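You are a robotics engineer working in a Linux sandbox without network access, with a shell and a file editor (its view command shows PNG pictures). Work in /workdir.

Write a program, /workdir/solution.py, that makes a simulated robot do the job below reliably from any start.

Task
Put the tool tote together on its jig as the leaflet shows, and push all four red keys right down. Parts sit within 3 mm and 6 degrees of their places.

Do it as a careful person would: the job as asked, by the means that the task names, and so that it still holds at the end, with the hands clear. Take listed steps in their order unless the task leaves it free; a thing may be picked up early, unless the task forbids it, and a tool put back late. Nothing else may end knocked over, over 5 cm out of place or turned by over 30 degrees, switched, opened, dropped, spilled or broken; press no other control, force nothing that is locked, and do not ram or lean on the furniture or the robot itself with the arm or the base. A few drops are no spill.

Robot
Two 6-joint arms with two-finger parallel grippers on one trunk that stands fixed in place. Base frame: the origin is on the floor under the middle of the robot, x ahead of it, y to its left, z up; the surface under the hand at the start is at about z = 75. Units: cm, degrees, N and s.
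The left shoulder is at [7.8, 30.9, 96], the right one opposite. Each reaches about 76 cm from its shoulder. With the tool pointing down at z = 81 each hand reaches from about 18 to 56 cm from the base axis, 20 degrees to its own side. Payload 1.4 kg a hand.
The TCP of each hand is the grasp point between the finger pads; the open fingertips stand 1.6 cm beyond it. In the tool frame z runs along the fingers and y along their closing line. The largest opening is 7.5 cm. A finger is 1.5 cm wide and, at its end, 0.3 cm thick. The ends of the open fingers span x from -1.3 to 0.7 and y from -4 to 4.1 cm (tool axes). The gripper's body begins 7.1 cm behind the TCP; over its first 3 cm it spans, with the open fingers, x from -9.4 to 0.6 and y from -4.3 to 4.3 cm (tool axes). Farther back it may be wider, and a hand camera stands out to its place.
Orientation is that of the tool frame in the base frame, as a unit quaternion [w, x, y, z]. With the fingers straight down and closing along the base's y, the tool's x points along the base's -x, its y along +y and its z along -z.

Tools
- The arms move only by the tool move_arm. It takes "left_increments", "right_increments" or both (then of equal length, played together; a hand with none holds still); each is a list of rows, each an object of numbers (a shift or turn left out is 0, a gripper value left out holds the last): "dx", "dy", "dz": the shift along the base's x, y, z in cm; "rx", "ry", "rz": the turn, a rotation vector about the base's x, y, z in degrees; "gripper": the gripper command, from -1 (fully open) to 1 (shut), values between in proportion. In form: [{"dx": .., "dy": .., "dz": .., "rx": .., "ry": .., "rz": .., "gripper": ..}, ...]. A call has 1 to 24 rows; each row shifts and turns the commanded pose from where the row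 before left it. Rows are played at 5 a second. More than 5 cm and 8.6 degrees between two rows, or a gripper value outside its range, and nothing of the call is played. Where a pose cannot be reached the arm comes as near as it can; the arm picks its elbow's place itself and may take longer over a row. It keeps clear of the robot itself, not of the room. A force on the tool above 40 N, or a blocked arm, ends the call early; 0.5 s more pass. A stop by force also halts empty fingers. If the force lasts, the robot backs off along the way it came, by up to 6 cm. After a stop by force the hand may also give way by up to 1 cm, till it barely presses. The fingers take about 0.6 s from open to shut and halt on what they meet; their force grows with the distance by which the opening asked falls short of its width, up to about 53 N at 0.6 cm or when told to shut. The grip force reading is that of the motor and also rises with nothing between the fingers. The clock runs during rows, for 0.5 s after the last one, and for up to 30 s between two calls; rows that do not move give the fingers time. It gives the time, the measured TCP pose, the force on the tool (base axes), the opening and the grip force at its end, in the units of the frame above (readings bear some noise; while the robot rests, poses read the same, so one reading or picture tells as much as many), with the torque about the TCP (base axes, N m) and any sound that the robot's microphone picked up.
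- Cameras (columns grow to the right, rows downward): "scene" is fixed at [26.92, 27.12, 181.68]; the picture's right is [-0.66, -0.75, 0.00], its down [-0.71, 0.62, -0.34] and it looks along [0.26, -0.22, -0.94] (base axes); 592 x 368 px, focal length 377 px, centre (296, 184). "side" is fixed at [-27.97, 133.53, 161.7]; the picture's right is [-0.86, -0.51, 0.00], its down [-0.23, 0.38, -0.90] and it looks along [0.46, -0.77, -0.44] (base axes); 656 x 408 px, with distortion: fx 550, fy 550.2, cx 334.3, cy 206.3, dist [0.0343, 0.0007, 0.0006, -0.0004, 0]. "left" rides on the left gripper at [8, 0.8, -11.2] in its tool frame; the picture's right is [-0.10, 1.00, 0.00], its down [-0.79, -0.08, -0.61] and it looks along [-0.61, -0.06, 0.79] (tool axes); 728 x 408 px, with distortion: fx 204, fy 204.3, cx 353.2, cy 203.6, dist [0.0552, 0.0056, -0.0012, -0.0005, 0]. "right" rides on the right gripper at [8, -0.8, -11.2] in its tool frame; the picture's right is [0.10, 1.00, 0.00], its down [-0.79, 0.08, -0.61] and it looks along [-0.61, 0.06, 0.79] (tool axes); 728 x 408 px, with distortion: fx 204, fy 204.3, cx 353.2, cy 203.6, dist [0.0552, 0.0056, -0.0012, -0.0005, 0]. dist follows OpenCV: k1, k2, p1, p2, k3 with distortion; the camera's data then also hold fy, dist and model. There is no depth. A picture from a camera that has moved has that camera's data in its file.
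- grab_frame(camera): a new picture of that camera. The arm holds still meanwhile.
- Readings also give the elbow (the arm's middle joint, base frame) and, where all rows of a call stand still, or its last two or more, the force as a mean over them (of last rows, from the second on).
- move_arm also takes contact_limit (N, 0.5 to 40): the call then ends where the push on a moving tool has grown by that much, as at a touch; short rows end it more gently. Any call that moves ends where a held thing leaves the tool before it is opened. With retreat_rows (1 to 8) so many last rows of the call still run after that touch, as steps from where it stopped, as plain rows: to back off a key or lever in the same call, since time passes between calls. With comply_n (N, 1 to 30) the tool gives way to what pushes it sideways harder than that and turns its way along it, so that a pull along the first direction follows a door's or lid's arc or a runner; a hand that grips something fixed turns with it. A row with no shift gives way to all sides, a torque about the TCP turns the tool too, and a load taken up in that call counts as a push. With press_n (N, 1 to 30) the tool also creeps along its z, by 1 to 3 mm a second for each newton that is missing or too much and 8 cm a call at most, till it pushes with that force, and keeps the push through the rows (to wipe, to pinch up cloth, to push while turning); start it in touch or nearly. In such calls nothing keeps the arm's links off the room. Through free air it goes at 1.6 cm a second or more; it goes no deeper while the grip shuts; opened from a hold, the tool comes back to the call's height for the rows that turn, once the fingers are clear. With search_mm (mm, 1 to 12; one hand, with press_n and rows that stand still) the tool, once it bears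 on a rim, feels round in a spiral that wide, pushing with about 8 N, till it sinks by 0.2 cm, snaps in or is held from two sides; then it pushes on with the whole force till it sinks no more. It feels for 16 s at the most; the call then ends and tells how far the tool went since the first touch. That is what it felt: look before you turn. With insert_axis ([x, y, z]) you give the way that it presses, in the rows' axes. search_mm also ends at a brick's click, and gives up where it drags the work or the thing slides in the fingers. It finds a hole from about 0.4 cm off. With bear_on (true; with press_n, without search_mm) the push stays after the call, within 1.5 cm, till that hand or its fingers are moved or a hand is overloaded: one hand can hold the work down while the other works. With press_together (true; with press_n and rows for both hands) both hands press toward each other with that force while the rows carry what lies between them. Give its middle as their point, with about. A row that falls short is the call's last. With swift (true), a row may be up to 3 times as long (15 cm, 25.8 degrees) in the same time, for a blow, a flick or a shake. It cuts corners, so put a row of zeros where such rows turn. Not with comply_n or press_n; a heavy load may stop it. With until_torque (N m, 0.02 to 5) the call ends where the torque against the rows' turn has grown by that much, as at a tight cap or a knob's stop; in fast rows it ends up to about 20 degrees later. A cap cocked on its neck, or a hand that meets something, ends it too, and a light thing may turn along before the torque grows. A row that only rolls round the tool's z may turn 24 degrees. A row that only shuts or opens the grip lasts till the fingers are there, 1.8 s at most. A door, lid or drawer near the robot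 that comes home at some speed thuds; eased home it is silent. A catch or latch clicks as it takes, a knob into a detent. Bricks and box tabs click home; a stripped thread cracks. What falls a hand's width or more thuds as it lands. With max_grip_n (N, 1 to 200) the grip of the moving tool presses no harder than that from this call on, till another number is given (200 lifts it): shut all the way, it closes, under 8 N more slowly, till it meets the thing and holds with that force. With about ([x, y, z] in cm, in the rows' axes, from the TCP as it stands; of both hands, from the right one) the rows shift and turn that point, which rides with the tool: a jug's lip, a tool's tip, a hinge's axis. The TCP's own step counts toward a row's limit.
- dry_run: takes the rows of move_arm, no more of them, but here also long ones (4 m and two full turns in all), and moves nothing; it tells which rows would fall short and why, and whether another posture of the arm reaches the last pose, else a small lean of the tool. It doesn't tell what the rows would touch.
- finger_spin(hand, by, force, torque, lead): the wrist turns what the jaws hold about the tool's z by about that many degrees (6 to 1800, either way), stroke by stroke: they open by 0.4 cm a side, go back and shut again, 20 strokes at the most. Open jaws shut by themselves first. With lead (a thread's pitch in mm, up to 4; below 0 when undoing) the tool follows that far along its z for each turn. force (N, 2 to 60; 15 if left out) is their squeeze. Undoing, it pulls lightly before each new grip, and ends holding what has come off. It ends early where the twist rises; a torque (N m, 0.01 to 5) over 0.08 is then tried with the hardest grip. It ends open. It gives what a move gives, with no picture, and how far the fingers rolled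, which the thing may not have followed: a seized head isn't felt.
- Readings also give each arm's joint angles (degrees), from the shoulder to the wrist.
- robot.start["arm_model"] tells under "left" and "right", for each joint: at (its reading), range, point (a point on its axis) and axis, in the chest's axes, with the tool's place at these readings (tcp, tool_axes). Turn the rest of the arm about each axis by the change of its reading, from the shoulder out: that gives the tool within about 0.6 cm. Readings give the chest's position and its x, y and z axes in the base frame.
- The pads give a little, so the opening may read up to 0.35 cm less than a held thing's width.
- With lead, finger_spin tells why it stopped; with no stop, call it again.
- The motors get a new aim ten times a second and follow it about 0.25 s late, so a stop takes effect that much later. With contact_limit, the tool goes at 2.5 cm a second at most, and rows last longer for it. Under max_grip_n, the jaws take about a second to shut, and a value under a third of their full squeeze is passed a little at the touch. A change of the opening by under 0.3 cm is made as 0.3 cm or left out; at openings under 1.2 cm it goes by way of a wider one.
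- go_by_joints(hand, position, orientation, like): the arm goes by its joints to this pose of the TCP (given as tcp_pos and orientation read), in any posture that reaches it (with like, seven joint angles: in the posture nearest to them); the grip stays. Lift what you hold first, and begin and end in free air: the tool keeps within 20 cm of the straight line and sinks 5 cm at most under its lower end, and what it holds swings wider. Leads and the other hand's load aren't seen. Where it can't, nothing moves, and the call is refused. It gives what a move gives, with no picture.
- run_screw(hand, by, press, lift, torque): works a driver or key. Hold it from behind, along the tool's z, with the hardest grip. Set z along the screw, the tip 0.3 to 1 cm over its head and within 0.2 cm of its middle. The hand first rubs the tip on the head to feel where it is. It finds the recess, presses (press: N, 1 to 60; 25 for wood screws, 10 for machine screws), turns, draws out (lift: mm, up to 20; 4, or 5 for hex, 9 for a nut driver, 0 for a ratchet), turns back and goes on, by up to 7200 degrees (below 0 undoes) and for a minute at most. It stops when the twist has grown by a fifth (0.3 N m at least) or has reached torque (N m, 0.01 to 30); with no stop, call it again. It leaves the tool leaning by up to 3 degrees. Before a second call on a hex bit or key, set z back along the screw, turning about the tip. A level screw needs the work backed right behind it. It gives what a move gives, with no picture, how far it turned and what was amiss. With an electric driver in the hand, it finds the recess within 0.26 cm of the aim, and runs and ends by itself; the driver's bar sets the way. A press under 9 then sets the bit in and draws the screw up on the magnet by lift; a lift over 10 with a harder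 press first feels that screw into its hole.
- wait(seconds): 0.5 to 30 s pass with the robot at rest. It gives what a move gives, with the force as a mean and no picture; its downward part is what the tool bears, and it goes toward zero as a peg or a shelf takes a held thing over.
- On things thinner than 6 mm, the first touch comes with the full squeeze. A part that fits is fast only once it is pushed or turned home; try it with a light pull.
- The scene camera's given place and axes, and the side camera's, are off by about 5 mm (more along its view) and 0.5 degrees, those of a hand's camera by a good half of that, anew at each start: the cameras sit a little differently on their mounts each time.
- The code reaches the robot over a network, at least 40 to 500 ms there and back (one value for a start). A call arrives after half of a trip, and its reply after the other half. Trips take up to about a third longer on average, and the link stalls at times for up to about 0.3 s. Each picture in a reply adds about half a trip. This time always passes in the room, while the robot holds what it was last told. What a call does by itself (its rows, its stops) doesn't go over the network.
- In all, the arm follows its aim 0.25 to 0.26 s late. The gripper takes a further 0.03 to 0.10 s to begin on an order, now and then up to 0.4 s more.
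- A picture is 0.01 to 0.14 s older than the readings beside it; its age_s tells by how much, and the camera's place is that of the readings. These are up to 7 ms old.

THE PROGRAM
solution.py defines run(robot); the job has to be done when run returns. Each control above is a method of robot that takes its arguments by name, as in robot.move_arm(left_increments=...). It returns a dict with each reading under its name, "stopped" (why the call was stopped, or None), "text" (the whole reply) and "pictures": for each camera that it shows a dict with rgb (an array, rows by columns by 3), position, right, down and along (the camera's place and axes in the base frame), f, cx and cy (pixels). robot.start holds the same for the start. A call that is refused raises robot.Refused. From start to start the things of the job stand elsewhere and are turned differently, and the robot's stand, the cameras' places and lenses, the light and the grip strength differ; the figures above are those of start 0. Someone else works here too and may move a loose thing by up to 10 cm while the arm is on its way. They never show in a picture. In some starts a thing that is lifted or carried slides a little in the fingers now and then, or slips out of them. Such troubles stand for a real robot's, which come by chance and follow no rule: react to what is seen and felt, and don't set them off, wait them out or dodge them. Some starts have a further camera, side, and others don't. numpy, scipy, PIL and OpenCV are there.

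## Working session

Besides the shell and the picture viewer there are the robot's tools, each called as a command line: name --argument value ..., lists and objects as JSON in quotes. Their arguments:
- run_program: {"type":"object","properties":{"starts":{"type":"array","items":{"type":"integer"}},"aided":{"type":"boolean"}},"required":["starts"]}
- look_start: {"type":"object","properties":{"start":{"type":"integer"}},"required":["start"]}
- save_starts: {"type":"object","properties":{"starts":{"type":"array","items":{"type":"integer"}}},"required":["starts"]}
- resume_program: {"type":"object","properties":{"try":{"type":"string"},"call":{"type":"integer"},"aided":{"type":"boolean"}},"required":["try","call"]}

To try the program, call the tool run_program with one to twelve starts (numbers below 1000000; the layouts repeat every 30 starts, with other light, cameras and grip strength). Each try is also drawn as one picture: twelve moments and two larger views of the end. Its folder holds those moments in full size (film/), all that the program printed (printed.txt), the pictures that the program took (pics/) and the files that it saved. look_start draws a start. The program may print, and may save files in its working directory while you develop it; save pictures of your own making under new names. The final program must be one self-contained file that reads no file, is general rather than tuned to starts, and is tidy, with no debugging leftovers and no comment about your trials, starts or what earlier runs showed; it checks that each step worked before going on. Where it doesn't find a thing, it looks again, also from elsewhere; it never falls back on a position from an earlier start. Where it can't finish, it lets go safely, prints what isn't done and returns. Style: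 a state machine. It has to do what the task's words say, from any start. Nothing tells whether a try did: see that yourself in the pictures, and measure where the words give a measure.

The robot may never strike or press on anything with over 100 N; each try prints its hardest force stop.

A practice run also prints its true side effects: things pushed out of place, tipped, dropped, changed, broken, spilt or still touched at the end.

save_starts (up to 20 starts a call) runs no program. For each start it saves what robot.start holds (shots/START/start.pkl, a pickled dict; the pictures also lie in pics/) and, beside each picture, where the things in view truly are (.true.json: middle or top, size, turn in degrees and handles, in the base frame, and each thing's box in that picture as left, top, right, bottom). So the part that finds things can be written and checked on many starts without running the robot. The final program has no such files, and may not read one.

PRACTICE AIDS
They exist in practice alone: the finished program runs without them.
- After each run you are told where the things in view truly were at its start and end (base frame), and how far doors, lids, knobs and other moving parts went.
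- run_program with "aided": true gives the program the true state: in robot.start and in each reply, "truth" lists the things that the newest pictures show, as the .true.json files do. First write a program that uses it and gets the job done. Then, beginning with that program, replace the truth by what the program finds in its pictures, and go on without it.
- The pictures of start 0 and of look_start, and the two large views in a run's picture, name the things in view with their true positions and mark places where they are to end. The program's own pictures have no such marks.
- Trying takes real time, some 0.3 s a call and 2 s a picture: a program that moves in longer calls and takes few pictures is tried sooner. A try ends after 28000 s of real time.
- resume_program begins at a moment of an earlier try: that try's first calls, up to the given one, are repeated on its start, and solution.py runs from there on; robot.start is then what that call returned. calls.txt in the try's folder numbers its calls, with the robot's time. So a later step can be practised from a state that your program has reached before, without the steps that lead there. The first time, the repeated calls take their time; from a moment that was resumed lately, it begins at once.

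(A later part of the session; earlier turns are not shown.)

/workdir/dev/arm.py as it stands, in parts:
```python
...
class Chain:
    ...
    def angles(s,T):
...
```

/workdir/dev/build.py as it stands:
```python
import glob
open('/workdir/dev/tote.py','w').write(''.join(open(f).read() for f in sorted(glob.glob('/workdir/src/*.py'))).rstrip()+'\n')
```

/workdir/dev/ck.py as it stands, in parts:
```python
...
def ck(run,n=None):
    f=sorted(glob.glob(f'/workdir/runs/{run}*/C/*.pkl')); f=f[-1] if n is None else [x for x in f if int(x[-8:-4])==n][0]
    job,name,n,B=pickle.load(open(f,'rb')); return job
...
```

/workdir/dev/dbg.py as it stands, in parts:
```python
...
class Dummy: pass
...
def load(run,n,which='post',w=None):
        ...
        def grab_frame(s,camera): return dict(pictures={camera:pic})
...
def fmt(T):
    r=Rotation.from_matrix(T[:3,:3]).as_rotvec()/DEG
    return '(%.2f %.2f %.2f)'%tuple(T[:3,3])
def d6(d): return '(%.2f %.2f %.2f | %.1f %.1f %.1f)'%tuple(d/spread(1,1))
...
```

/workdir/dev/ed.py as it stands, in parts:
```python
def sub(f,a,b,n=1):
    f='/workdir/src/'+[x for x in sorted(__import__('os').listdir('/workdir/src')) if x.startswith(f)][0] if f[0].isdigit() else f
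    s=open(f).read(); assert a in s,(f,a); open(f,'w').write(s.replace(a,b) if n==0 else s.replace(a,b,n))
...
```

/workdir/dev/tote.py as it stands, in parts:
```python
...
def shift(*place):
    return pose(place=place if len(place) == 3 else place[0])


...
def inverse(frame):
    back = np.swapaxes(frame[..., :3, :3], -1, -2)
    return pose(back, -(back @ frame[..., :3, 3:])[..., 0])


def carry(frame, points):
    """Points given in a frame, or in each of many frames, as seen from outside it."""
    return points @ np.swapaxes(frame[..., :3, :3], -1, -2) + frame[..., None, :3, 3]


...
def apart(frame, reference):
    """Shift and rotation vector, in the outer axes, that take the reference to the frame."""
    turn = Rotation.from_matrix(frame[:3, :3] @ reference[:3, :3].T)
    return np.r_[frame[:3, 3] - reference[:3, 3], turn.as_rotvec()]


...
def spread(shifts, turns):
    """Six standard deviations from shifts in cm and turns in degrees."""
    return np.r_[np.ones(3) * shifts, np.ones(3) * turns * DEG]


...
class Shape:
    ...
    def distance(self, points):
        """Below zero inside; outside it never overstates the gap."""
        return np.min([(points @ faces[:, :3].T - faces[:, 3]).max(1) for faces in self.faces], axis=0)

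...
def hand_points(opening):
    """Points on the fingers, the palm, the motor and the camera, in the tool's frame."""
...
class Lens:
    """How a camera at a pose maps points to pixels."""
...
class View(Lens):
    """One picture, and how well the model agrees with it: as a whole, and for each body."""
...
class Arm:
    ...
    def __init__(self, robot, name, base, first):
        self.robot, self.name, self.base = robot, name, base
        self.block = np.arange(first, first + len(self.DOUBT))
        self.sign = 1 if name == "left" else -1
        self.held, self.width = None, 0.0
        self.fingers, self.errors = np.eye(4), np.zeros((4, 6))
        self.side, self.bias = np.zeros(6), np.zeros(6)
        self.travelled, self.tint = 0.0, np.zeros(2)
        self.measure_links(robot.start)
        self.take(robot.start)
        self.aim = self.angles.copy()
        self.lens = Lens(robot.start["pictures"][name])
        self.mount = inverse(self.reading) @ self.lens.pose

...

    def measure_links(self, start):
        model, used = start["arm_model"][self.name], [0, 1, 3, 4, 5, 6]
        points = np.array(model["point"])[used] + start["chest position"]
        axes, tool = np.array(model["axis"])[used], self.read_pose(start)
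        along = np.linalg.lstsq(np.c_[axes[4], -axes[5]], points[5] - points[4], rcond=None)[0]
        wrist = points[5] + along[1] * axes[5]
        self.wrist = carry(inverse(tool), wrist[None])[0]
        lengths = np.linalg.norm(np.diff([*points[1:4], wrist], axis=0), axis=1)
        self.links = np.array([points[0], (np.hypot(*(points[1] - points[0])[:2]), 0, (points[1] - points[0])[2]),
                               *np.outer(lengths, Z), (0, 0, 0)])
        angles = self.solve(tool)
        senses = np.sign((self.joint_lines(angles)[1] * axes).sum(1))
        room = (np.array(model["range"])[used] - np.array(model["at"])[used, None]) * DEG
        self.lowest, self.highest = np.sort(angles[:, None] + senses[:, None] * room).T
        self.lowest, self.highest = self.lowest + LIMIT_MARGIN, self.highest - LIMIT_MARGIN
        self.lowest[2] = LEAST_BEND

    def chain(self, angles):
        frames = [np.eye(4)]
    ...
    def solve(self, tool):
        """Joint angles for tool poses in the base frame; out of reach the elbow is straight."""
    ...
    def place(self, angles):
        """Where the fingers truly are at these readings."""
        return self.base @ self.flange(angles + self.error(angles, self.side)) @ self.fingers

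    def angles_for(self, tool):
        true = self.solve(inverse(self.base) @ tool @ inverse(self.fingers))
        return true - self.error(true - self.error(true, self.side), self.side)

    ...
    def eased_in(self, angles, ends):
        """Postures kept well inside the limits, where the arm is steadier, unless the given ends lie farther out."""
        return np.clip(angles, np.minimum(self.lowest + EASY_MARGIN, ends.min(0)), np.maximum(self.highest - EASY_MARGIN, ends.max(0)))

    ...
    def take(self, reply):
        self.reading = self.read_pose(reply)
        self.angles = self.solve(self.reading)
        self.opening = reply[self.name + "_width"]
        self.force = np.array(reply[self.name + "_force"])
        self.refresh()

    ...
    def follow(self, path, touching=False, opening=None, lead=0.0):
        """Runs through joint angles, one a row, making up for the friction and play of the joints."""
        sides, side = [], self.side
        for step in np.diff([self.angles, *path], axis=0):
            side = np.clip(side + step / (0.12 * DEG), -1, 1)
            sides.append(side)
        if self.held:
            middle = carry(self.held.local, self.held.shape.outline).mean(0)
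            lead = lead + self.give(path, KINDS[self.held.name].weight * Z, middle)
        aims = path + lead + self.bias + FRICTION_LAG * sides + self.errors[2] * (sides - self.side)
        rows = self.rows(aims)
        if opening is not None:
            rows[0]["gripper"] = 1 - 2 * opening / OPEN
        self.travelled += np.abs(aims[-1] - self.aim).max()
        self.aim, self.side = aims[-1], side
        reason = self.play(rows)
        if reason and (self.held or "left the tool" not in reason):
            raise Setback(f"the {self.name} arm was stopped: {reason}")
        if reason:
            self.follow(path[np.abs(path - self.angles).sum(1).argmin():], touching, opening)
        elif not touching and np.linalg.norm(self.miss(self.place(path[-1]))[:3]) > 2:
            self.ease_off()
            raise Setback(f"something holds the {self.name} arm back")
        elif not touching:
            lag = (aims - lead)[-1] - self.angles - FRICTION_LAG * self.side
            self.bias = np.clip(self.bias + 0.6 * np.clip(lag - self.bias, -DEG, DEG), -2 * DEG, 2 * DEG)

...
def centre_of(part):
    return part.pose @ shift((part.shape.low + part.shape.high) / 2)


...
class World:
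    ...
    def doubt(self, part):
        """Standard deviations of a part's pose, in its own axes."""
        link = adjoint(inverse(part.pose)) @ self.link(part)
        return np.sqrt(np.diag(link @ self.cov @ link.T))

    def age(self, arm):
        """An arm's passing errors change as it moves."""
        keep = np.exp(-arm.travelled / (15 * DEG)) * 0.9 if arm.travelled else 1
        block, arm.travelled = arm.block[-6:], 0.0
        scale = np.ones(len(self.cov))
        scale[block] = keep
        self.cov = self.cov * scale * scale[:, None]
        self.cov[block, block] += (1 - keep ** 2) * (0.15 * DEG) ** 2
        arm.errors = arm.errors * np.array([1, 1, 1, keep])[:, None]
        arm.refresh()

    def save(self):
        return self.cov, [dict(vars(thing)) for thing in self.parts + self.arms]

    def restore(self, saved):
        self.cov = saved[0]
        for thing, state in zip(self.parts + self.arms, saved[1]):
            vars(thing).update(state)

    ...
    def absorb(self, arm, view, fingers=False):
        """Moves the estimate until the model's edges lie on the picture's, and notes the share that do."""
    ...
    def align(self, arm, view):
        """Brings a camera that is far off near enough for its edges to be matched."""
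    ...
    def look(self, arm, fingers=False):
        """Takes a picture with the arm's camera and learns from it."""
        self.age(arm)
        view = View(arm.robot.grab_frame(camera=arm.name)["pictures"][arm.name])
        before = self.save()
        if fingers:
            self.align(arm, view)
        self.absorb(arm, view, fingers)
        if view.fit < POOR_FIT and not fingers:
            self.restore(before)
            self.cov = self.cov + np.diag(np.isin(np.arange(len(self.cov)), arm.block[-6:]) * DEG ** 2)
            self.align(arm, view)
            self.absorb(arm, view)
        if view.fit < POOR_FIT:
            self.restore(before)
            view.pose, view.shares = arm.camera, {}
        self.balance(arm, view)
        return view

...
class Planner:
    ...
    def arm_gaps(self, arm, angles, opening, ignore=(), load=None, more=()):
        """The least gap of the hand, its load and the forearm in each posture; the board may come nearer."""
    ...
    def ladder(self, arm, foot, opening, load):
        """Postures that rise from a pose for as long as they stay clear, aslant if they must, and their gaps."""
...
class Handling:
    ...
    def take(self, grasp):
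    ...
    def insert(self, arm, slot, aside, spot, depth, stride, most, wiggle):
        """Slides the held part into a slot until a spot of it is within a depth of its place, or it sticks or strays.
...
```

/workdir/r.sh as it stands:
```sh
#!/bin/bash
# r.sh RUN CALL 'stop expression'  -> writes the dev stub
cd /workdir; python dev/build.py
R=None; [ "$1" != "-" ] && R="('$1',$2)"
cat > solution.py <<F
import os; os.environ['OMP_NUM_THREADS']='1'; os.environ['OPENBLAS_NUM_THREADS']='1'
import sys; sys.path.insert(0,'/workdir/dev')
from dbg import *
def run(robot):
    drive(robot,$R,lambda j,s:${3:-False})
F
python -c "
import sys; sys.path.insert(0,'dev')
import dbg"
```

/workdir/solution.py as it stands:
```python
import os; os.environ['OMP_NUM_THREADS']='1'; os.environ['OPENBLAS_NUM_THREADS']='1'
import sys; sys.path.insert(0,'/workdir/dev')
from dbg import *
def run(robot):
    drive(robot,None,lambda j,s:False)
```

```bash
cd /workdir && sed -n '/== fetch far side/,$p' runs/035_start19/log.txt | cut -c1-190 | head -120
```

```text
[340] == fetch far side t=608
[345]  travel r (-2.25 -36.01 7.51) miss (0.05 -0.15 -0.13 | 0.1 0.1 -0.3) room 26
[346] look right fit 0.75 0.3s bottom:0.92 end:0.87 side:0.65 side:0.54 key:0.82
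[346]  confirm side (-0.02 -36.06 -0.02) true(0.0 -36.0 2.5 y180 t0) est-true(-0.02 -0.05 -0.02)
[347]  slide r  to (-2.25 -36.06 7.51) miss (0.04 -0.00 -0.02 | -0.1 -0.0 0.0) F [-1.  1.  1.]
[348]  slide r  to (-0.81 -36.05 4.31) miss (0.06 -0.07 -0.06 | 0.2 0.0 0.0) F [-2. -0.  2.]
[349] look right fit 0.73 0.3s bottom:0.88 end:0.77 side:0.51 side:0.84 key:0.71
[349]  confirm side (0.00 -36.08 -0.02) true(0.0 -36.0 2.5 y180 t0) est-true(-0.00 -0.07 -0.02)
[350]  slide r  to (-0.80 -36.07 4.31) miss (-0.13 -0.03 -0.02 | -0.2 0.3 -0.0) F [-2.  0. -0.]
[351]  slide r  to (-0.80 -36.07 4.31) miss (0.06 0.13 0.09 | 0.3 -0.1 0.3) F [ 1. -0. -2.]
[352]  slide r  to (-0.80 -36.07 4.31) miss (0.16 0.06 0.06 | -0.0 -0.3 0.0) F [-1.  0.  2.]
[353]  grip r 0 -> 0.93
[353]  took right side merit 1.00 open 3.2 []
[354]  slide r  to (-0.89 -35.98 6.50) miss (0.05 0.00 0.04 | -0.1 -0.3 -0.0) F [ 0.  0. -2.]
[355] look right fit 0.72 0.3s bottom:0.87 end:0.71 side:0.80 side:0.73 key:0.80
[355]  watch side at (-5.03 -36.00 -1.71 | -0.1 0.4 -89.3) inhand (-0.08 0.03 0.09 | -0.0 -0.3 0.2) true(0.0 -35.9 4.6 y-180 t0) est-true(-0.04 -0.10 -0.01)
[355] == carry_over far side t=630
[359]  travel r (5.00 -0.89 17.31) miss (-0.13 0.04 -0.24 | -0.2 0.6 0.0) room 30
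[359] == fit_side far side t=642
[364]  travel l (-5.76 2.94 15.36) miss (-0.40 -0.08 -0.19 | 0.3 0.3 -0.2) room 57
[364]  observer (-18.41 7.59 14.25)
[365] look left fit 0.84 0.4s bottom:0.87 end:0.78 end:0.77 side:0.53 side:0.89
[366] look right fit 0.81 0.3s bottom:0.78 end:0.77 end:0.86 side:0.56 divider:0.63 divider:0.85
[366]  watch side at (0.01 -0.29 9.22 | 0.2 -0.2 -0.2) inhand (0.03 0.02 0.09 | -0.0 -0.4 0.1) true(4.9 -0.2 15.4 y-90 t0) est-true(0.10 -0.08 0.12)
[367]  slide r  to (5.72 -0.58 16.90) miss (-0.07 0.02 0.17 | 0.0 -0.4 0.1) F [ 2. -0. -1.]
[368] look left fit 0.81 0.3s bottom:0.88 end:0.79 end:0.74 side:0.37 side:0.75
[369] look right fit 0.82 0.3s bottom:0.84 end:0.81 end:0.72 side:0.53 divider:0.85 divider:1.00
[369]  watch side at (0.80 0.31 8.47 | -0.1 0.3 -3.3) inhand (0.03 0.02 0.18 | 0.1 -0.2 0.1) true(5.7 0.3 14.7 y-93 t0) est-true(0.12 0.02 0.07)
[370]  stroke f [0. 0. 0.]  to (0.74 0.27 7.15 |  at (0.76 0.21 7.25 | -0.1 0.0 -3.2) F [9. 2. 0.]
[371]  stroke f [0. 0. 0.]  to (0.74 -0.23 7.10 | at (0.63 -0.18 7.37 | 0.3 -0.2 -3.0) F [ 8.  3. -1.]
[372]  stroke f [0. 0. 0.]  to (-0.20 -0.25 7.10  at (0.06 -0.12 7.52 | 0.5 -1.0 0.1) F [-2. -0. -0.]
[373]  stroke f [0. 0. 0.]  to (-0.20 -0.12 6.50  at (-0.04 -0.00 6.64 | 0.4 -0.4 0.1) F [-4. -1. -1.]
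[374]  stroke f [-0. -0. -0.]  to (-0.15 0.00 6.04 | at (0.01 0.11 6.16 | 0.2 -0.5 0.0) F [ 1. -0. -0.]
[375]  stroke f [-0. -0. -0.]  to (-0.15 0.00 5.75 | at (-0.04 0.09 5.83 | 0.1 -0.6 0.1) F [-2. -1. -2.]
[376] look left fit 0.65 0.3s bottom:0.75 end:0.76 end:0.59 side:0.49 side:0.12
[376]  recapture left side True 0.63 10
[377] look right fit 0.79 0.3s bottom:0.96 end:0.88 end:0.46 side:0.53 divider:1.00
[377]  watch side at (0.04 0.04 5.21 | -1.0 -0.7 -0.1) inhand (0.59 0.01 0.51 | 0.3 0.9 0.1) true(4.9 0.1 11.4 y-90 t1) est-true(0.12 -0.04 0.11)
[378]  stroke f [-0. -0. -0.]  to (0.00 0.00 4.41 |  at (0.05 -0.00 4.58 | 0.0 -0.1 0.0) F [0. 1. 0.]
[379]  stroke f [-0. -0. -0.]  to (0.00 0.00 3.78 |  at (0.05 -0.02 4.00 | 0.0 -0.1 0.0) F [-0.  0.  0.]
[380]  stroke f [-0. -0. -0.]  to (0.00 0.00 3.20 |  at (0.07 -0.09 3.38 | -0.0 -0.1 -0.2) F [ 8.  2. -1.]
[381]  stroke f [-0. -0. -0.]  to (0.00 0.00 2.85 |  at (0.05 0.04 2.87 | 0.0 -0.3 -0.0) F [-0.  1. -1.]
[382] look left fit 0.60 0.3s bottom:0.58 end:0.68 end:0.45 side:0.47 side:0.70
[383] look right fit 0.82 0.3s end:0.84 end:0.64 side:0.32
[383]  watch side at (0.03 -0.03 2.88 | -0.0 -0.3 -0.1) inhand (0.60 0.01 0.44 | 0.3 0.8 0.1) true(5.0 0.0 9.0 y-90 t0) est-true(0.04 -0.09 0.18)
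[384]  stroke f [-0. -0. -0.]  to (0.00 0.00 2.08 |  at (0.04 0.01 2.20 | 0.0 -0.1 -0.1) F [ 0.  1. -1.]
[385]  stroke f [-0. -0. -0.]  to (0.00 0.00 1.40 |  at (0.09 -0.04 1.65 | 0.0 -0.1 -0.1) F [-2. -0.  1.]
[386]  stroke f [-0. -0. -0.]  to (0.00 0.00 0.85 |  at (0.05 0.00 1.03 | -0.0 -0.2 -0.0) F [-0.  0.  0.]
[387]  stroke f [-0. -0. -0.]  to (0.00 0.00 0.23 |  at (0.04 0.03 0.49 | 0.0 -0.4 -0.0) F [-1. -1.  0.]
[388]  stroke f [-0. -0. -0.]  to (0.00 0.00 -0.10 | at (0.06 0.04 0.23 | 0.1 -0.3 0.0) F [1. 0. 1.]
[389]  stroke f [-0. -0. -0.]  to (0.00 0.00 -0.10 | at (0.07 0.01 0.22 | 0.1 -0.3 0.0) F [ 0. -0.  1.]
[390]  stroke f [-0. -0. -1.] W to (0.00 0.00 -0.10 | at (-0.02 -0.02 0.07 | -0.2 -0.3 -0.3) F [-0.  0.  2.]
[391]  stroke f [-0. -0. -0.]  to (0.00 0.00 -0.10 | at (0.07 -0.07 0.28 | -0.1 -0.5 -0.1) F [-4. -1. -2.]
[392]  stroke f [-0. -0. -1.] W to (0.00 0.00 -0.10 | at (0.01 -0.06 0.07 | -0.2 -0.3 -0.3) F [-9. -1.  1.]
[393]  stroke f [-0. -0. -0.]  to (0.00 0.00 -0.10 | at (0.12 0.02 0.40 | 0.1 -0.4 -0.2) F [ 0. -0.  0.]
[394]  stroke f [-0. -0. -1.] W to (0.00 0.00 -0.10 | at (-0.02 0.04 0.08 | -0.3 -0.2 -0.1) F [-7. -2.  1.]
[395]  stroke f [-0. -0. -0.]  to (0.00 0.00 -0.10 | at (0.07 -0.01 0.18 | -0.0 -0.3 0.1) F [-3. -1. -0.]
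[396]  stroke f [-0. -0. -1.] W to (0.00 0.00 -0.10 | at (0.03 -0.03 0.09 | -0.2 -0.1 -0.2) F [-4. -1.  1.]
[397]  stroke f [-0. -0. -2.] W to (0.00 0.00 -0.10 | at (-0.03 0.03 0.06 | -0.2 0.1 -0.3) F [-3. -1.  0.]
[398]  stroke f [-0. -0. -3.] W to (0.00 0.00 -0.10 | at (-0.10 0.01 -0.00 | -0.3 0.2 0.0) F [-7. -2.  2.]
[399] look left fit 0.40 0.3s bottom:0.29 end:0.61 end:0.35 side:0.34 side:0.24
[399]  recapture left side True 0.65 10
[400] look right fit 0.94 0.4s end:0.80
[400]  watch side at (-0.03 0.06 0.53 | -0.4 -0.2 0.0) inhand (0.33 0.00 0.28 | 0.4 1.0 -0.0) true(4.9 0.0 6.3 y-90 t0) est-true(0.09 -0.01 0.53)
[401]  stroke f [-0. -0. -0.]  to (0.00 0.00 -0.10 | at (0.14 0.06 0.66 | 0.1 -0.5 -0.1) F [1. 0. 1.]
[402]  stroke f [-0. -0. -1.] W to (0.00 0.00 -0.10 | at (0.10 0.17 0.63 | 0.0 -0.5 -0.2) F [ 6. -0.  1.]
[403]  stroke f [-0. -0. -2.] W to (0.00 0.00 -0.10 | at (0.12 0.01 0.55 | -0.0 -0.6 -0.2) F [-6. -2.  2.]
[404]  stroke f [-0. -0. -3.] W to (0.00 0.00 -0.10 | at (0.14 -0.13 0.48 | 0.0 -0.1 -0.4) F [-9. -2.  4.]
[405]  stroke f [-0. -0. -4.] W to (0.00 0.00 -0.10 | at (0.03 0.07 0.45 | 0.0 0.2 -0.3) F [-4. -2.  4.]
[406]  stroke f [-0. -0. -5.] W to (0.00 0.00 -0.10 | at (-0.01 0.00 0.40 | 0.0 -0.3 -0.1) F [-3. -1.  5.]
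[407]  stroke f [-0. -0. -6.] W to (0.00 0.00 -0.10 | at (-0.02 0.00 0.35 | -0.1 -0.0 -0.1) F [-3. -2.  7.]
[408] look left fit 0.44 0.3s bottom:0.34 end:0.52 end:0.30 side:0.10 side:0.73
[409] look right fit 0.87 0.4s end:0.42
[409]  watch side at (0.02 0.02 0.46 | -0.4 -0.2 -0.1) inhand (0.34 -0.00 0.26 | 0.5 1.4 -0.1) true(4.9 0.0 6.3 y-90 t0) est-true(0.15 -0.09 0.46)
[409] ## far side, fit_side: the side does not go in
[409] == recover far side t=734
[411] look left fit 0.30 0.3s bottom:0.20 end:0.54 end:0.32 side:0.07 side:0.14
[411]  recapture left side True 0.64 10
[412] look right fit 0.39 1.1s end:0.07 side:0.00 key:0.00
[412]  watch side at (-0.32 -2.98 0.72 | -1.5 1.6 -1.4) inhand (0.77 -0.00 0.43 | 0.7 1.7 0.0) true(4.9 0.0 6.3 y-90 t0) est-true(-0.10 -3.07 0.72)
[412] == carry_over far side t=737
[416]  travel l (-27.86 52.64 27.37) miss (-0.00 0.32 -0.22 | -0.1 -0.1 0.2) room 5
[425] ## far side, carry_over: something holds the right arm back
[425] == recover far side t=790
[430]  travel l (-16.45 -3.75 34.87) miss (-0.22 -0.01 0.01 | -0.2 0.2 -0.2) room 20
[430]  observer (-29.26 0.83 36.52)
[431] look left fit 0.64 0.3s bottom:0.67 end:0.45 end:0.57 side:0.87 side:0.17
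[431]  recapture left side False 0.17 10
[432] look right fit 0.30 0.3s end:0.54 end:0.02 side:0.22
[432]  watch side at (-8.54 -2.17 8.48 | -7.8 23.2 1.3) inhand (0.76 0.00 0.41 | 0.3 1.3 -0.1) true(-2.9 -3.0 14.4 y-77 t38) est-true(0.40 1.05 0.15)
[432] == carry_over far side t=799
[435]  travel l (-27.82 52.76 27.29) miss (0.11 0.33 0.04 | 0.3 0.1 0.2) room 6
[441] ## far side, carry_over: something holds the right arm back
[441] == recover far side t=830
[446]  travel l (-7.69 1.83 31.44) miss (-0.34 -0.04 -0.02 | -0.3 -0.0 -0.3) room 25
[446]  observer (-20.96 -0.71 30.25)
[447] look left fit 0.10 0.3s 
[448] look right fit 0.67 0.3s bottom:0.81 end:0.71 side:0.15 divider:0.53 divider:0.56
[448]  watch side at (-7.39 -1.88 13.79 | -6.4 15.5 1.0) inhand (0.75 -0.00 0.42 | 0.4 1.3 -0.3) true(-2.1 -2.7 19.9 y-82 t33) est-true(0.46 1.00 0.08)
[448] == relay far side t=840
[451]  travel l (-27.88 52.73 27.33) miss (0.13 0.35 0.18 | 0.1 0.0 0.1) room 6
[455]  travel r (-11.99 -3.81 6.67) miss (-0.01 -0.47 -1.38 | -3.0 1.5 -1.5) room 27
[456] look right fit 0.67 0.4s bottom:0.56 end:0.75 end:0.71 side:0.10 handle:0.75 key:0.62 key:0.92
[456]  watch side at (-16.41 -2.04 -0.22 | 3.5 -2.4 1.4) inhand (0.75 0.00 0.42 | 0.3 1.4 -0.3) true(-11.4 -3.1 5.9 y-89 t20) est-true(0.01 0.79 0.18)
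[457]  slide r  to (-11.98 -3.81 5.77) miss (-0.44 -0.59 -1.63 | -3.5 2.8 -1.7) F [-4. -2.  4.]
[458]  slide r  to (-11.98 -3.81 5.77) miss (-0.50 -0.55 -1.42 | -3.0 1.8 -1.1) F [-2. -3.  6.]
[459]  slide r  to (-11.98 -3.81 5.77) miss (-0.28 -0.44 -0.67 | -2.0 1.2 -1.1) F [ 1. -1.  5.]
[460]  slide r  to (-11.98 -3.81 5.77) miss (-0.17 -0.27 -0.35 | -1.2 0.7 -0.3) F [-2. -0.  5.]
[461]  slide r  to (-11.98 -3.81 5.77) miss (-0.23 -0.29 -0.38 | -1.1 1.0 -0.6) F [ 1. -2.  4.]
[462] look right fit 0.69 0.4s bottom:0.72 end:0.89 end:0.71 side:0.16 handle:0.66 key:0.69 key:0.77
[462]  watch side at (-16.74 -2.60 -2.78 | 1.2 -1.1 0.4) inhand (0.76 0.01 0.41 | 0.4 1.2 -0.3) true(-11.7 -2.9 3.4 y-90 t5) est-true(0.02 0.15 0.12)
[463]  slide r  to (-11.98 -3.80 5.77) miss (-0.32 -0.24 -0.42 | -1.1 0.7 -0.4) F [-1. -2.  4.]
[464]  slide r  to (-11.98 -3.80 5.77) miss (-0.28 -0.24 -0.40 | -1.1 0.9 -0.5) F [ 3. -0.  5.]
[465]  slide r  to (-11.98 -3.80 5.77) miss (0.20 -0.29 -0.10 | -0.8 0.0 -0.6) F [ 2. -2.  5.]
[466]  slide r  to (-11.98 -3.80 5.77) miss (0.20 -0.28 -0.12 | -0.7 0.2 -0.7) F [-1.  1.  3.]
[467]  slide r  to (-11.98 -3.80 5.77) miss (0.15 -0.25 -0.13 | -0.7 -0.0 -0.7) F [1. 0. 3.]
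[468] look right fit 0.71 0.4s bottom:0.75 end:0.91 end:0.80 side:0.30 handle:0.62 key:0.61 key:0.79
[468]  watch side at (-17.27 -2.62 -3.08 | 0.6 0.1 0.5) inhand (0.75 0.01 0.41 | 0.4 1.3 -0.3) true(-12.2 -2.7 3.2 y-89 t4) est-true(0.02 -0.03 0.02)
[469]  slide r T to (-11.98 -3.80 5.12) miss (0.27 -0.10 -0.15 | -0.9 -0.5 -0.2) F [-0. -2.  5.]
[470]  grip r 1.73 -> 1.71
```

```bash
cd /workdir && python dev/ov.py 035_start19 382,1 399,1 400,1 411,1 && echo ok
```

```text
ok
```

View /workdir/v/a.png

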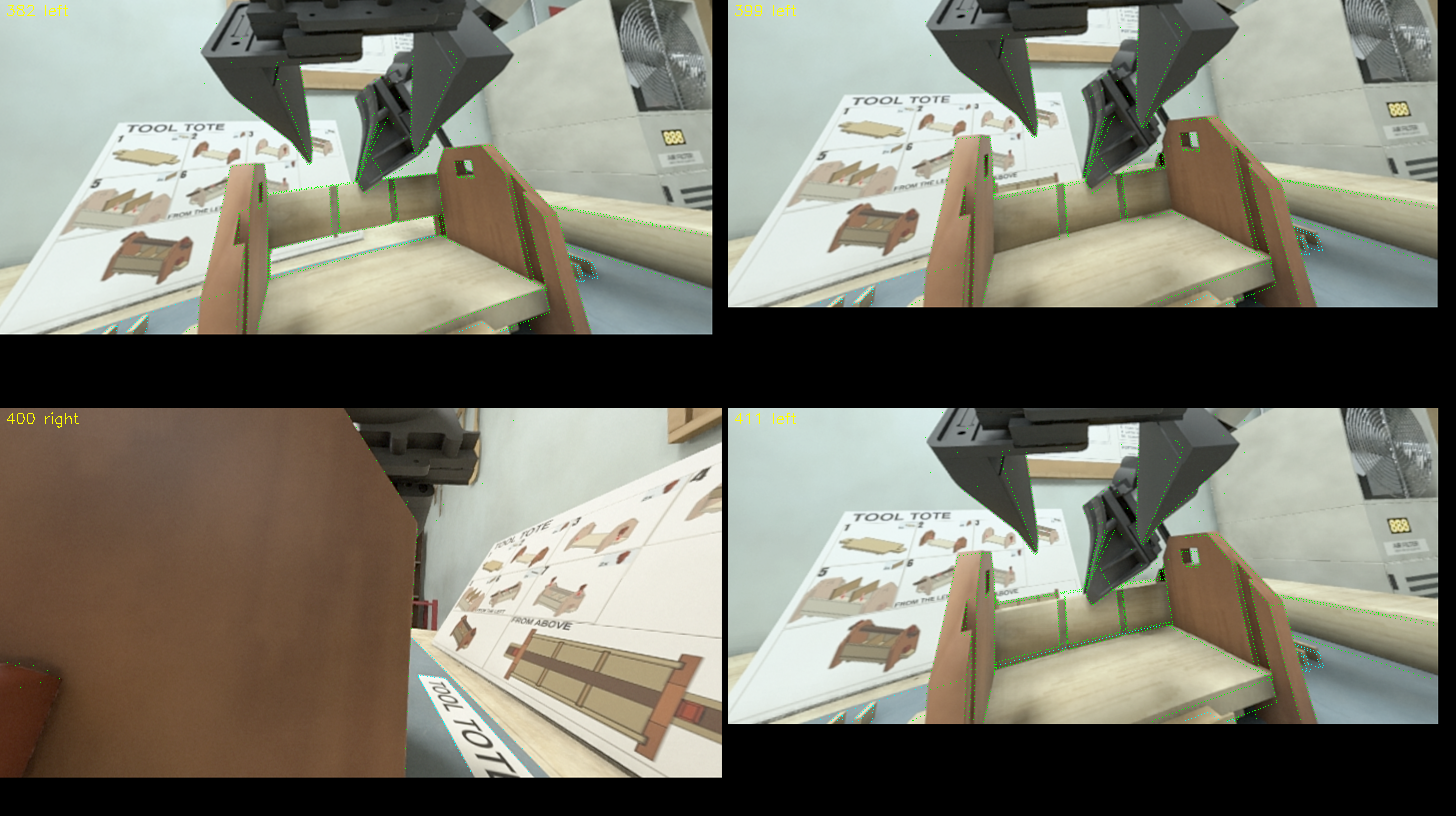

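```bash
cd /workdir && cat dev/ov.py | head -50; python dev/ov.py 035_start19 399p,400,200,2.2 399,400,200,2.2 409,0.9 412,0.9 && echo ok; python - <<'E'
import sys; sys.path.insert(0,'dev')
from dbg import *
for n in (365,376,382,399,408,411):
    w,arm,v,d=load('runs/035_start19',n)
    print(n,[ (t['name'][5:],np.round(np.array(t['centre'])-[51.5,-2,76.1],2).tolist(),round(t['yaw'],1),round(t['tilt'],1)) for t in d['truth'] if t['name'] in('tote end','tote bottom')][:3])
    print('    ',[(p.name,centre_of(p)[:3,3].round(2).tolist()) for p in w.parts[:3]], w.doubt(w.parts[0]).round(3))
E
```

```text
"""ov.py run n[,scale (centred on held part)|,x,y,scale|,X,Y,Z,scale] ...  -> v/a.png   (n: call number; suffix r = raw, p = before the fit)"""
import sys; sys.path.insert(0,'/workdir/dev')
from dbg import *
import glob
run=glob.glob('/workdir/runs/'+sys.argv[1]+'*')[0]; ims=[]; W,H=728,408
for a in sys.argv[2:]:
    q=a.split(','); n=int(q[0].rstrip('rp')); have=sorted(int(f[-8:-4]) for f in glob.glob(run+'/L/0*.pkl')+glob.glob(run+'/L/1*.pkl')); n=max([h for h in have if h<=n] or have[:1])
    w,arm,v,d=load(run,n,'pre' if 'p' in q[0] else 'post')
    if len(q) in (2,5):
        c=centre_of([a.held for a in w.arms if a.held][0])[None,:3,3] if len(q)==2 else np.array([[float(t) for t in q[1:4]]])
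        x,y=np.array([727,407])-v.project(c)[0]; sc=float(q[-1])
    else: x,y,sc=[float(t) for t in q[1:]] if len(q)>1 else (363.5,203.5,1)
    M=np.array([[-sc,0,W/2-.5+sc*(727-x)],[0,-sc,H/2-.5+sc*(407-y)]],float)
    im=cv2.warpAffine(np.ascontiguousarray((255*(v.rgb[:,:,::-1]/255.)**.7).astype(np.uint8)),M,(W,H),flags=cv2.INTER_CUBIC)
    if 'r' not in q[0]:
        so=w.solids(arm); wh,k,X_,u,nn=v.edges(so,range(len(so)-1))
        for p,i in zip((u@M[:,:2].T+M[:,2]).round().astype(int),wh):
            c=(0,255,0) if i>=len(w.fixed) else (255,255,0)
            if sc>1.5: cv2.circle(im,tuple(map(int,p)),1,c,-1)
            elif 0<=p[0]<W and 0<=p[1]<H: im[p[1],p[0]]=c
    cv2.putText(im,f'{n} {arm.name}',(5,15),0,0.5,(0,255,255),1); ims.append(im)
if len(ims)>1 and len(ims)%2: ims.append(ims[0]*0)
cv2.imwrite('/workdir/v/a.png',np.vstack([np.hstack(ims[i:i+2]) for i in range(0,len(ims),2)]))
ok
365 [('end', [-0.1, -10.7, 7.3], -90.0, 0), ('end', [0.0, 10.7, 7.3], 90.0, 0), ('bottom', [0.0, 0.0, 2.6], -90.0, 0)]
     [('bottom', [-0.02, 0.0, 2.67]), ('end', [0.05, 10.77, 7.33]), ('end', [-0.08, -10.71, 7.33])] [0.02 0.02 0.01 0.   0.   0.  ]
376 [('end', [-0.1, -10.7, 7.3], -90.0, 0), ('end', [0.0, 10.7, 7.3], 90.0, 0), ('bottom', [0.0, 0.0, 2.6], -90.0, 0)]
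     [('bottom', [0.02, 0.0, 2.68]), ('end', [0.06, 10.75, 7.32]), ('end', [-0.05, -10.77, 7.33])] [0.02 0.03 0.01 0.   0.   0.  ]
382 [('end', [-0.1, -10.7, 7.3], -90.0, 0), ('end', [0.0, 10.7, 7.3], 90.0, 0), ('bottom', [0.0, 0.0, 2.6], -90.0, 0)]
     [('bottom', [0.04, -0.0, 2.68]), ('end', [0.07, 10.71, 7.32]), ('end', [-0.04, -10.81, 7.33])] [0.02 0.03 0.01 0.   0.   0.  ]
399 [('end', [-0.1, -10.7, 7.3], -90.0, 0), ('end', [-0.1, 10.7, 7.3], 90.0, 0), ('bottom', [0.0, 0.0, 2.6], -90.0, 0)]
     [('bottom', [0.02, -0.02, 2.68]), ('end', [0.07, 10.69, 7.32]), ('end', [-0.04, -10.83, 7.33])] [0.03 0.03 0.01 0.   0.   0.  ]
408 [('end', [-0.1, -10.7, 7.3], -90.0, 0), ('end', [-0.1, 10.7, 7.3], 90.0, 0), ('bottom', [0.0, 0.0, 2.6], -90.0, 0)]
     [('bottom', [0.01, -0.03, 2.68]), ('end', [0.08, 10.64, 7.32]), ('end', [-0.03, -10.84, 7.34])] [0.03 0.03 0.01 0.   0.   0.  ]
411 [('end', [-0.1, -10.7, 7.3], -90.0, 0), ('end', [-0.1, 10.7, 7.3], 90.0, 0), ('bottom', [0.0, 0.0, 2.6], -90.0, 0)]
     [('bottom', [0.0, -0.04, 2.68]), ('end', [0.08, 10.63, 7.32]), ('end', [-0.02, -10.86, 7.34])] [0.03 0.03 0.01 0.   0.   0.  ]
```

View /workdir/v/a.png

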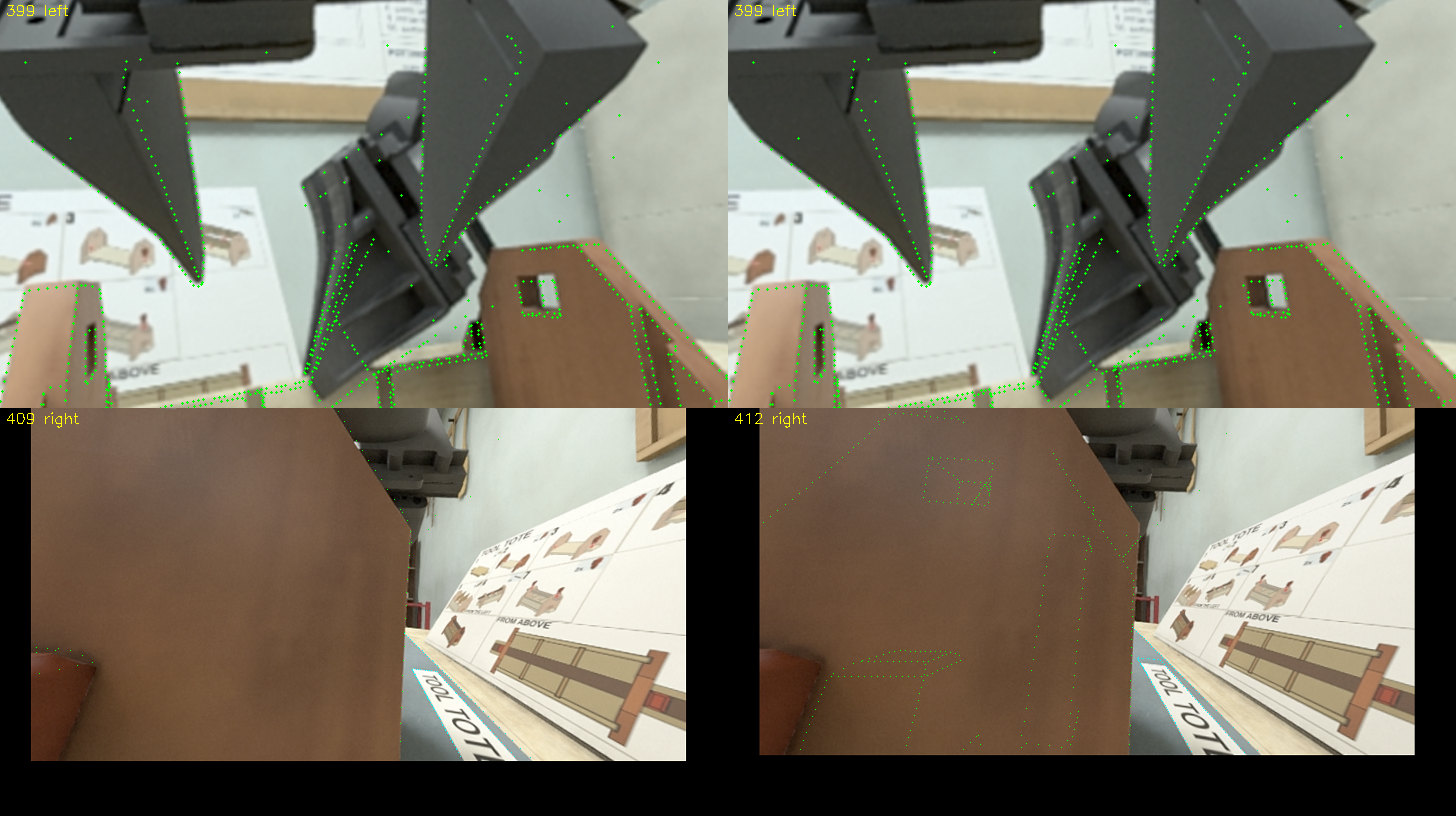

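```bash
cd /workdir && python - <<'E'
import sys; sys.path.insert(0,'dev')
from dbg import *
ref=None
for n in (365,368,376,382,399,408,411):
    w,arm,v,d=load('runs/035_start19',n,'pre')
    c0=arm.camera; rd=Lens(d['pic']).pose
    w,arm,v,d=load('runs/035_start19',n)
    c1=arm.camera
    # free fit
    w.cov=w.cov+np.diag(np.isin(np.arange(len(w.cov)), arm.block[:6])*1.0*np.r_[np.zeros(arm.block[0]),spread(0.3,1)**2,np.zeros(len(w.cov)-arm.block[6])])
    w.absorb(arm,v)
    if ref is None: ref,rd0=c1,rd
    print(n,'reading',d6(apart(rd,rd0)),'pre',d6(apart(c0,ref)),'post',d6(apart(c1,ref)),'free',d6(apart(arm.camera,ref)),'%.2f'%v.fit)
E
```

```text
365 reading (0.00 0.00 0.00 | 0.0 0.0 0.0) pre (0.05 0.01 -0.05 | -0.1 0.0 0.2) post (0.00 0.00 0.00 | 0.0 0.0 0.0) free (0.04 0.04 -0.01 | 0.0 -0.0 -0.1) 0.85
368 reading (0.00 0.00 0.00 | 0.0 0.0 0.0) pre (0.02 0.01 0.00 | -0.0 0.0 -0.0) post (0.02 0.02 -0.00 | -0.0 0.0 -0.0) free (0.05 0.04 -0.01 | 0.0 0.0 -0.1) 0.84
376 reading (-0.02 0.03 -0.04 | 0.1 0.1 0.0) pre (0.03 0.02 -0.00 | -0.0 0.0 -0.0) post (0.03 0.02 -0.00 | -0.0 0.0 -0.0) free (0.06 0.04 -0.01 | 0.1 0.2 -0.1) 0.70
382 reading (-0.02 0.03 -0.08 | 0.1 0.1 0.0) pre (0.03 0.03 -0.01 | -0.0 0.0 -0.1) post (0.03 0.03 -0.01 | -0.0 0.1 -0.1) free (0.03 0.02 -0.03 | 0.1 0.2 -0.0) 0.71
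399 reading (-0.03 0.07 -0.16 | 0.2 0.2 -0.0) pre (0.04 0.03 -0.01 | -0.0 0.1 -0.1) post (0.04 0.03 -0.01 | -0.0 0.1 -0.1) free (-0.00 -0.02 -0.11 | 0.3 0.3 0.1) 0.77
408 reading (-0.04 0.09 -0.19 | 0.2 0.2 -0.0) pre (0.04 0.03 -0.01 | -0.0 0.1 -0.1) post (0.04 0.03 -0.01 | -0.0 0.1 -0.0) free (-0.13 -0.07 -0.28 | 0.5 -0.5 0.1) 0.62
411 reading (-0.04 0.09 -0.20 | 0.2 0.3 -0.0) pre (0.04 0.03 -0.01 | -0.0 0.1 -0.0) post (0.04 0.02 -0.01 | -0.0 0.1 -0.0) free (-0.14 0.02 -0.59 | 0.3 -1.3 -0.1) 0.55
```

```bash
cd /workdir && cat dev/ed.py dev/ck.py; python - <<'E'
import sys; sys.path.insert(0,'dev')
from ed import *
sub('50','''        self.age(arm)
        view = View(arm.robot.grab_frame(camera=arm.name)["pictures"][arm.name])
        before = self.save()
''','''        reply = arm.robot.grab_frame(camera=arm.name)
        for each in self.arms:
            each.take(reply)
            self.age(each)
        view, before, enough = View(reply["pictures"][arm.name]), self.save(), POOR_FIT
''')
sub('50','''            self.align(arm, view)
            self.absorb(arm, view)
        if view.fit < POOR_FIT:
            self.restore(before)
            view.pose, view.shares = arm.camera, {}
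''','''            self.align(arm, view)
            self.absorb(arm, view)
            enough = 2 * POOR_FIT
        if view.fit < enough:
            self.restore(before)
            view.pose, view.fit, view.shares = arm.camera, 0.0, {}
''')
sub('40','''        self.angles = self.solve(self.reading)
''','''        before, self.angles = self.angles, self.solve(self.reading)
        self.travelled += np.abs(self.angles - before).max()
''')
sub('40','''        self.travelled += np.abs(aims[-1] - self.aim).max()
''','')
sub('40','''        self.measure_links(robot.start)
''','''        self.angles = self.measure_links(robot.start)
''')
sub('40','''        self.lowest[2] = LEAST_BEND
''','''        self.lowest[2] = LEAST_BEND
        return angles
''')
sub('40','''    def measure_links(self, start):
''','''    def measure_links(self, start):
        """Takes the links and limits from the robot's own model, and returns the present joint angles."""
''')
sub('50','''        keep = np.exp(-arm.travelled / (15 * DEG)) * 0.9 if arm.travelled else 1
''','''        keep = np.exp(-arm.travelled / (15 * DEG) - min(arm.travelled / DEG, 0.1))
''')
E
./r.sh - -; python - <<'E'
import sys; sys.path.insert(0,'dev')
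from ck import *
import time
for run,n in (('035_start21',316),('035_start6',478)):
    j=ck(run,n); j=j[0] if isinstance(j,tuple) else j
    arm=j.arm; P_=j.planner
    goal=j.slot.way[0]@inverse(arm.held.local)
    load=carry(arm.held.local,arm.held.shape.outline)
    print(run,fmt(arm.pose),fmt(goal),(arm.angles/DEG).round(0),(arm.angles_for(goal)/DEG).round(0))
    for foot in (arm.pose,goal):
        r,g=P_.ladder(arm,foot,arm.opening,load); print(len(r),g.round(2))
E
```

```text
def sub(f,a,b,n=1):
    f='/workdir/src/'+[x for x in sorted(__import__('os').listdir('/workdir/src')) if x.startswith(f)][0] if f[0].isdigit() else f
    s=open(f).read(); assert a in s,(f,a); open(f,'w').write(s.replace(a,b) if n==0 else s.replace(a,b,n))
def cut(f,start,end,new):
    f='/workdir/src/'+[x for x in sorted(__import__('os').listdir('/workdir/src')) if x.startswith(f)][0] if f[0].isdigit() else f
    s=open(f).read(); i=s.index(start); e=s.index(end,i+1) if end else len(s); open(f,'w').write(s[:i]+new+s[e:])
import sys,glob; sys.path.insert(0,'/workdir/dev')
from dbg import *
def ck(run,n=None):
    f=sorted(glob.glob(f'/workdir/runs/{run}*/C/*.pkl')); f=f[-1] if n is None else [x for x in f if int(x[-8:-4])==n][0]
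    job,name,n,B=pickle.load(open(f,'rb')); return job
def why(pl,arm,goal,opening=None):
    load=carry(arm.held.local,arm.held.shape.outline) if arm.held else None; widest=max(arm.opening,opening or 0)
    for level in (-9,3,6,9,12,15,18,21,25):
        legs=pl.way(arm,goal,level,widest,load)
        print(level,'up',pl.arm_gaps(arm,legs[0],arm.opening,load=load).round(1)[:12],'across %.1f'%pl.arm_gaps(arm,legs[1],widest,load=load).min(),'down',pl.arm_gaps(arm,legs[2],opening or arm.opening,load=load).round(1)[-12:])
035_start21 (-0.84 -36.03 6.32) (5.04 -0.70 17.27) [-13.  26. 121. -27. -11.  -8.] [ 17.  58.  26.  69. -56. -59.]
33 [1.03 1.82 2.62 3.   3.   3.   3.   3.   3.   3.   3.   3.   3.   3.   3.   3.   3.   3.   3.   3.   3.   3.   3.   3.   3.   3.   3.   3.   3.   3.   3.   3.   3.  ]
11 [0.61 0.66 0.64 0.55 0.33 0.4  0.42 0.39 0.43 0.5  0.4 ]
035_start6 (4.48 34.60 6.17) (-0.48 3.49 14.24) [-9. 34. 90. 14. -5. -7.] [-46.  58.  26.  63. -27. -38.]
33 [0.7 1.5 2.3 3.  3.  3.  3.  3.  3.  3.  3.  3.  3.  3.  3.  3.  3.  3.  3.  3.  3.  3.  3.  3.  3.  3.  3.  3.  3.  3.  3.  3.  3. ]
7 [0.99 1.23 1.33 1.36 1.51 1.3  0.98]
```

```bash
cd /workdir && cat > dev/lad.py <<'E'
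import sys; sys.path.insert(0,'/workdir/dev')
from ck import *
def nearest(j,arm,angles,opening,load):
    w=j.world; pts=np.vstack([hand_points(opening),load]); P_=carry(arm.place(angles),pts)
    best=[]
    for name,(sh,fr) in [(b.name,b.solid) for b in w.bodies if not b.holder]+list(zip(('backdrop','trunk'),j.planner.surroundings)):
        d=sh.distance(carry(inverse(fr),P_)); k=d.argmin(); best.append((round(float(d[k]),2),name,pts[k].round(0).tolist()))
    return sorted(best)[0]
if __name__=='__main__':
  for run,n in (('035_start21',316),('035_start6',478)):
    j=ck(run,n); arm=j.arm; P_=j.planner
    foot=j.slot.way[0]@inverse(arm.held.local); load=carry(arm.held.local,arm.held.shape.outline)
    print((arm.lowest/DEG).round(),(arm.highest/DEG).round())
    heights=np.arange(0,26,0.8)
    for slant in (0 * Z, -0.3 * X, 0.3 * Y, -0.3 * Y, -foot[:3, 2]):
        raw=arm.angles_for(shift(np.outer(heights,Z+slant))@foot); r=arm.eased_in(raw,raw[:1])
        print(slant.round(1),P_.arm_gaps(arm,r,arm.opening,load=load)[:14].round(1))
        for k in (0,4,10): print('    ',(raw[k]/DEG).round(),fmt(arm.place(r[k])),nearest(j,arm,r[k],arm.opening,load))
E
python dev/lad.py
```

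```text
[-144.  -84.   15.  -70.  -84. -114.] [169. 114. 157.  98.  84. 114.]
[0. 0. 0.] [ 0.6 -0.2 -0.4 -0.1 -0.4 -0.7 -0.7 -0.7 -0.6 -0.6 -0.5 -0.5 -0.5 -0.5]
     [ 17.  58.  26.  69. -56. -59.] (5.04 -0.70 17.27) (0.61, 'end', [8.0, 1.0, -5.0])
     [ 17.  63.  10.  81. -56. -60.] (0.97 -2.01 12.43) (-0.44, 'end', [8.0, -0.0, -5.0])
     [ 17.  63.  -0.  91. -56. -60.] (-2.33 -3.04 12.35) (-0.52, 'end', [7.0, -0.0, -4.0])
[-0.3 -0.  -0. ] [ 0.6  0.7  0.6  0.5  0.3  0.4  0.4  0.4  0.4  0.5  0.4 -0.3 -0.4 -0.2]
     [ 17.  58.  26.  69. -56. -59.] (5.04 -0.70 17.27) (0.61, 'end', [8.0, 1.0, -5.0])
     [ 17.  56.  23.  74. -55. -59.] (3.50 -0.90 19.16) (0.33, 'end', [-2.0, 0.0, 12.0])
     [ 18.  55.  13.  84. -55. -58.] (-0.04 -1.61 18.75) (0.4, 'end', [8.0, -0.0, -5.0])
[0.  0.3 0. ] [ 0.6 -0.4 -0.7 -0.4 -0.6 -0.7 -0.4 -0.5 -0.7 -0.6 -0.6 -0.6 -0.7 -0.6]
     [ 17.  58.  26.  69. -56. -59.] (5.04 -0.70 17.27) (0.61, 'end', [8.0, 1.0, -5.0])
     [ 18.  64.   7.  81. -55. -58.] (0.23 -1.38 11.02) (-0.63, 'end', [8.0, -0.0, -5.0])
     [ 19.  63.  -0.  87. -54. -56.] (-2.51 -1.07 11.83) (-0.61, 'end', [6.0, 1.0, -8.0])
[-0.  -0.3 -0. ] [ 0.6 -0.1 -0.6 -0.4 -0.4 -0.5 -0.7 -0.6 -0.6 -0.5 -0.6 -0.4 -0.6 -0.6]
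     [ 17.  58.  26.  69. -56. -59.] (5.04 -0.70 17.27) (0.61, 'end', [8.0, 1.0, -5.0])
     [ 16.  62.  12.  81. -56. -61.] (1.42 -2.75 13.34) (-0.38, 'end', [7.0, 1.0, -4.0])
     [ 15.  63.  -0.  94. -57. -64.] (-1.37 -4.84 12.71) (-0.56, 'end', [2.0, -0.0, -5.0])
[ 0.  -0.9  0.5] [ 0.6 -0.7 -0.4 -0.6 -0.7 -0.6 -0.6 -0.5 -0.6 -0.4 -0.4 -0.1 -0.  -0.1]
     [ 17.  58.  26.  69. -56. -59.] (5.04 -0.70 17.27) (0.61, 'end', [8.0, 1.0, -5.0])
     [ 14.  66.  -0.  92. -57. -64.] (-1.60 -5.22 10.22) (-0.69, 'end', [6.0, -0.0, -2.0])
     [ 10.  59.  -0. 106. -58. -73.] (1.39 -8.32 16.08) (-0.44, 'end', [3.0, 0.0, -1.0])
[-169.  -84.   15.  -70.  -84. -114.] [144. 114. 157.  98.  84. 114.]
[0. 0. 0.] [ 1.   0.3 -0.2 -0.5 -0.4 -0.5 -0.5 -0.5 -0.5 -0.6 -0.7 -0.6 -0.5 -0.4]
     [-46.  58.  26.  63. -27. -38.] (-0.48 3.49 14.24) (0.99, 'side', [5.0, 0.0, 1.0])
     [-46.  62.  10.  75. -27. -38.] (-3.98 7.26 9.12) (-0.42, 'side', [3.0, 0.0, 3.0])
     [-46.  63.  -1.  85. -27. -38.] (-6.87 10.35 8.74) (-0.67, 'end', [-3.0, 0.0, 2.0])
[-0.3 -0.  -0. ] [ 1.   1.   1.1  1.   0.7  0.2 -0.3 -0.3 -0.7 -0.6 -0.6 -0.6 -0.6 -0.4]
     [-46.  58.  26.  63. -27. -38.] (-0.48 3.49 14.24) (0.99, 'side', [5.0, 0.0, 1.0])
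     [-47.  57.  19.  70. -27. -39.] (-2.80 4.99 13.87) (0.69, 'side', [4.0, -0.0, 3.0])
     [-48.  62.  -1.  86. -28. -40.] (-8.15 9.56 9.51) (-0.56, 'end', [-3.0, 0.0, 5.0])
[0.  0.3 0. ] [ 1.   1.2  1.3  1.4  1.5  1.3  1.   0.4 -0.3 -0.7 -0.6 -0.3 -0.3 -0.2]
     [-46.  58.  26.  63. -27. -38.] (-0.48 3.49 14.24) (0.99, 'side', [5.0, 0.0, 1.0])
     [-45.  57.  21.  69. -26. -38.] (-1.54 5.56 14.67) (1.51, 'side', [4.0, -0.0, 2.0])
     [-44.  62.  -1.  85. -26. -37.] (-5.95 11.40 9.41) (-0.6, 'end', [-3.0, 0.0, -2.0])
[-0.  -0.3 -0. ] [ 1.  -0.4 -0.2 -1.  -0.5 -0.6 -0.5 -0.6 -0.6 -0.7 -0.7 -0.7 -0.7 -0.6]
     [-46.  58.  26.  63. -27. -38.] (-0.48 3.49 14.24) (0.99, 'side', [5.0, 0.0, 1.0])
     [-47.  68.  -1.  80. -27. -39.] (-6.67 9.34 4.44) (-0.55, 'board', [1.0, -0.0, 5.0])
     [-48.  64.  -1.  85. -27. -40.] (-7.78 9.39 8.10) (-0.69, 'end', [-1.0, -0.0, 6.0])
[-0.6 -0.   0.8] [ 1.   1.4  1.5  1.1  0.1 -0.2 -0.4 -0.5 -0.4 -0.4  0.   0.7  1.5  2.2]
     [-46.  58.  26.  63. -27. -38.] (-0.48 3.49 14.24) (0.99, 'side', [5.0, 0.0, 1.0])
     [-47.  57.  14.  77. -27. -40.] (-4.96 6.24 13.40) (0.12, 'side', [3.0, -0.0, 4.0])
     [-50.  55.  -1.  94. -29. -43.] (-10.14 9.12 15.01) (0.0, 'end', [-1.0, -0.0, 6.0])
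```

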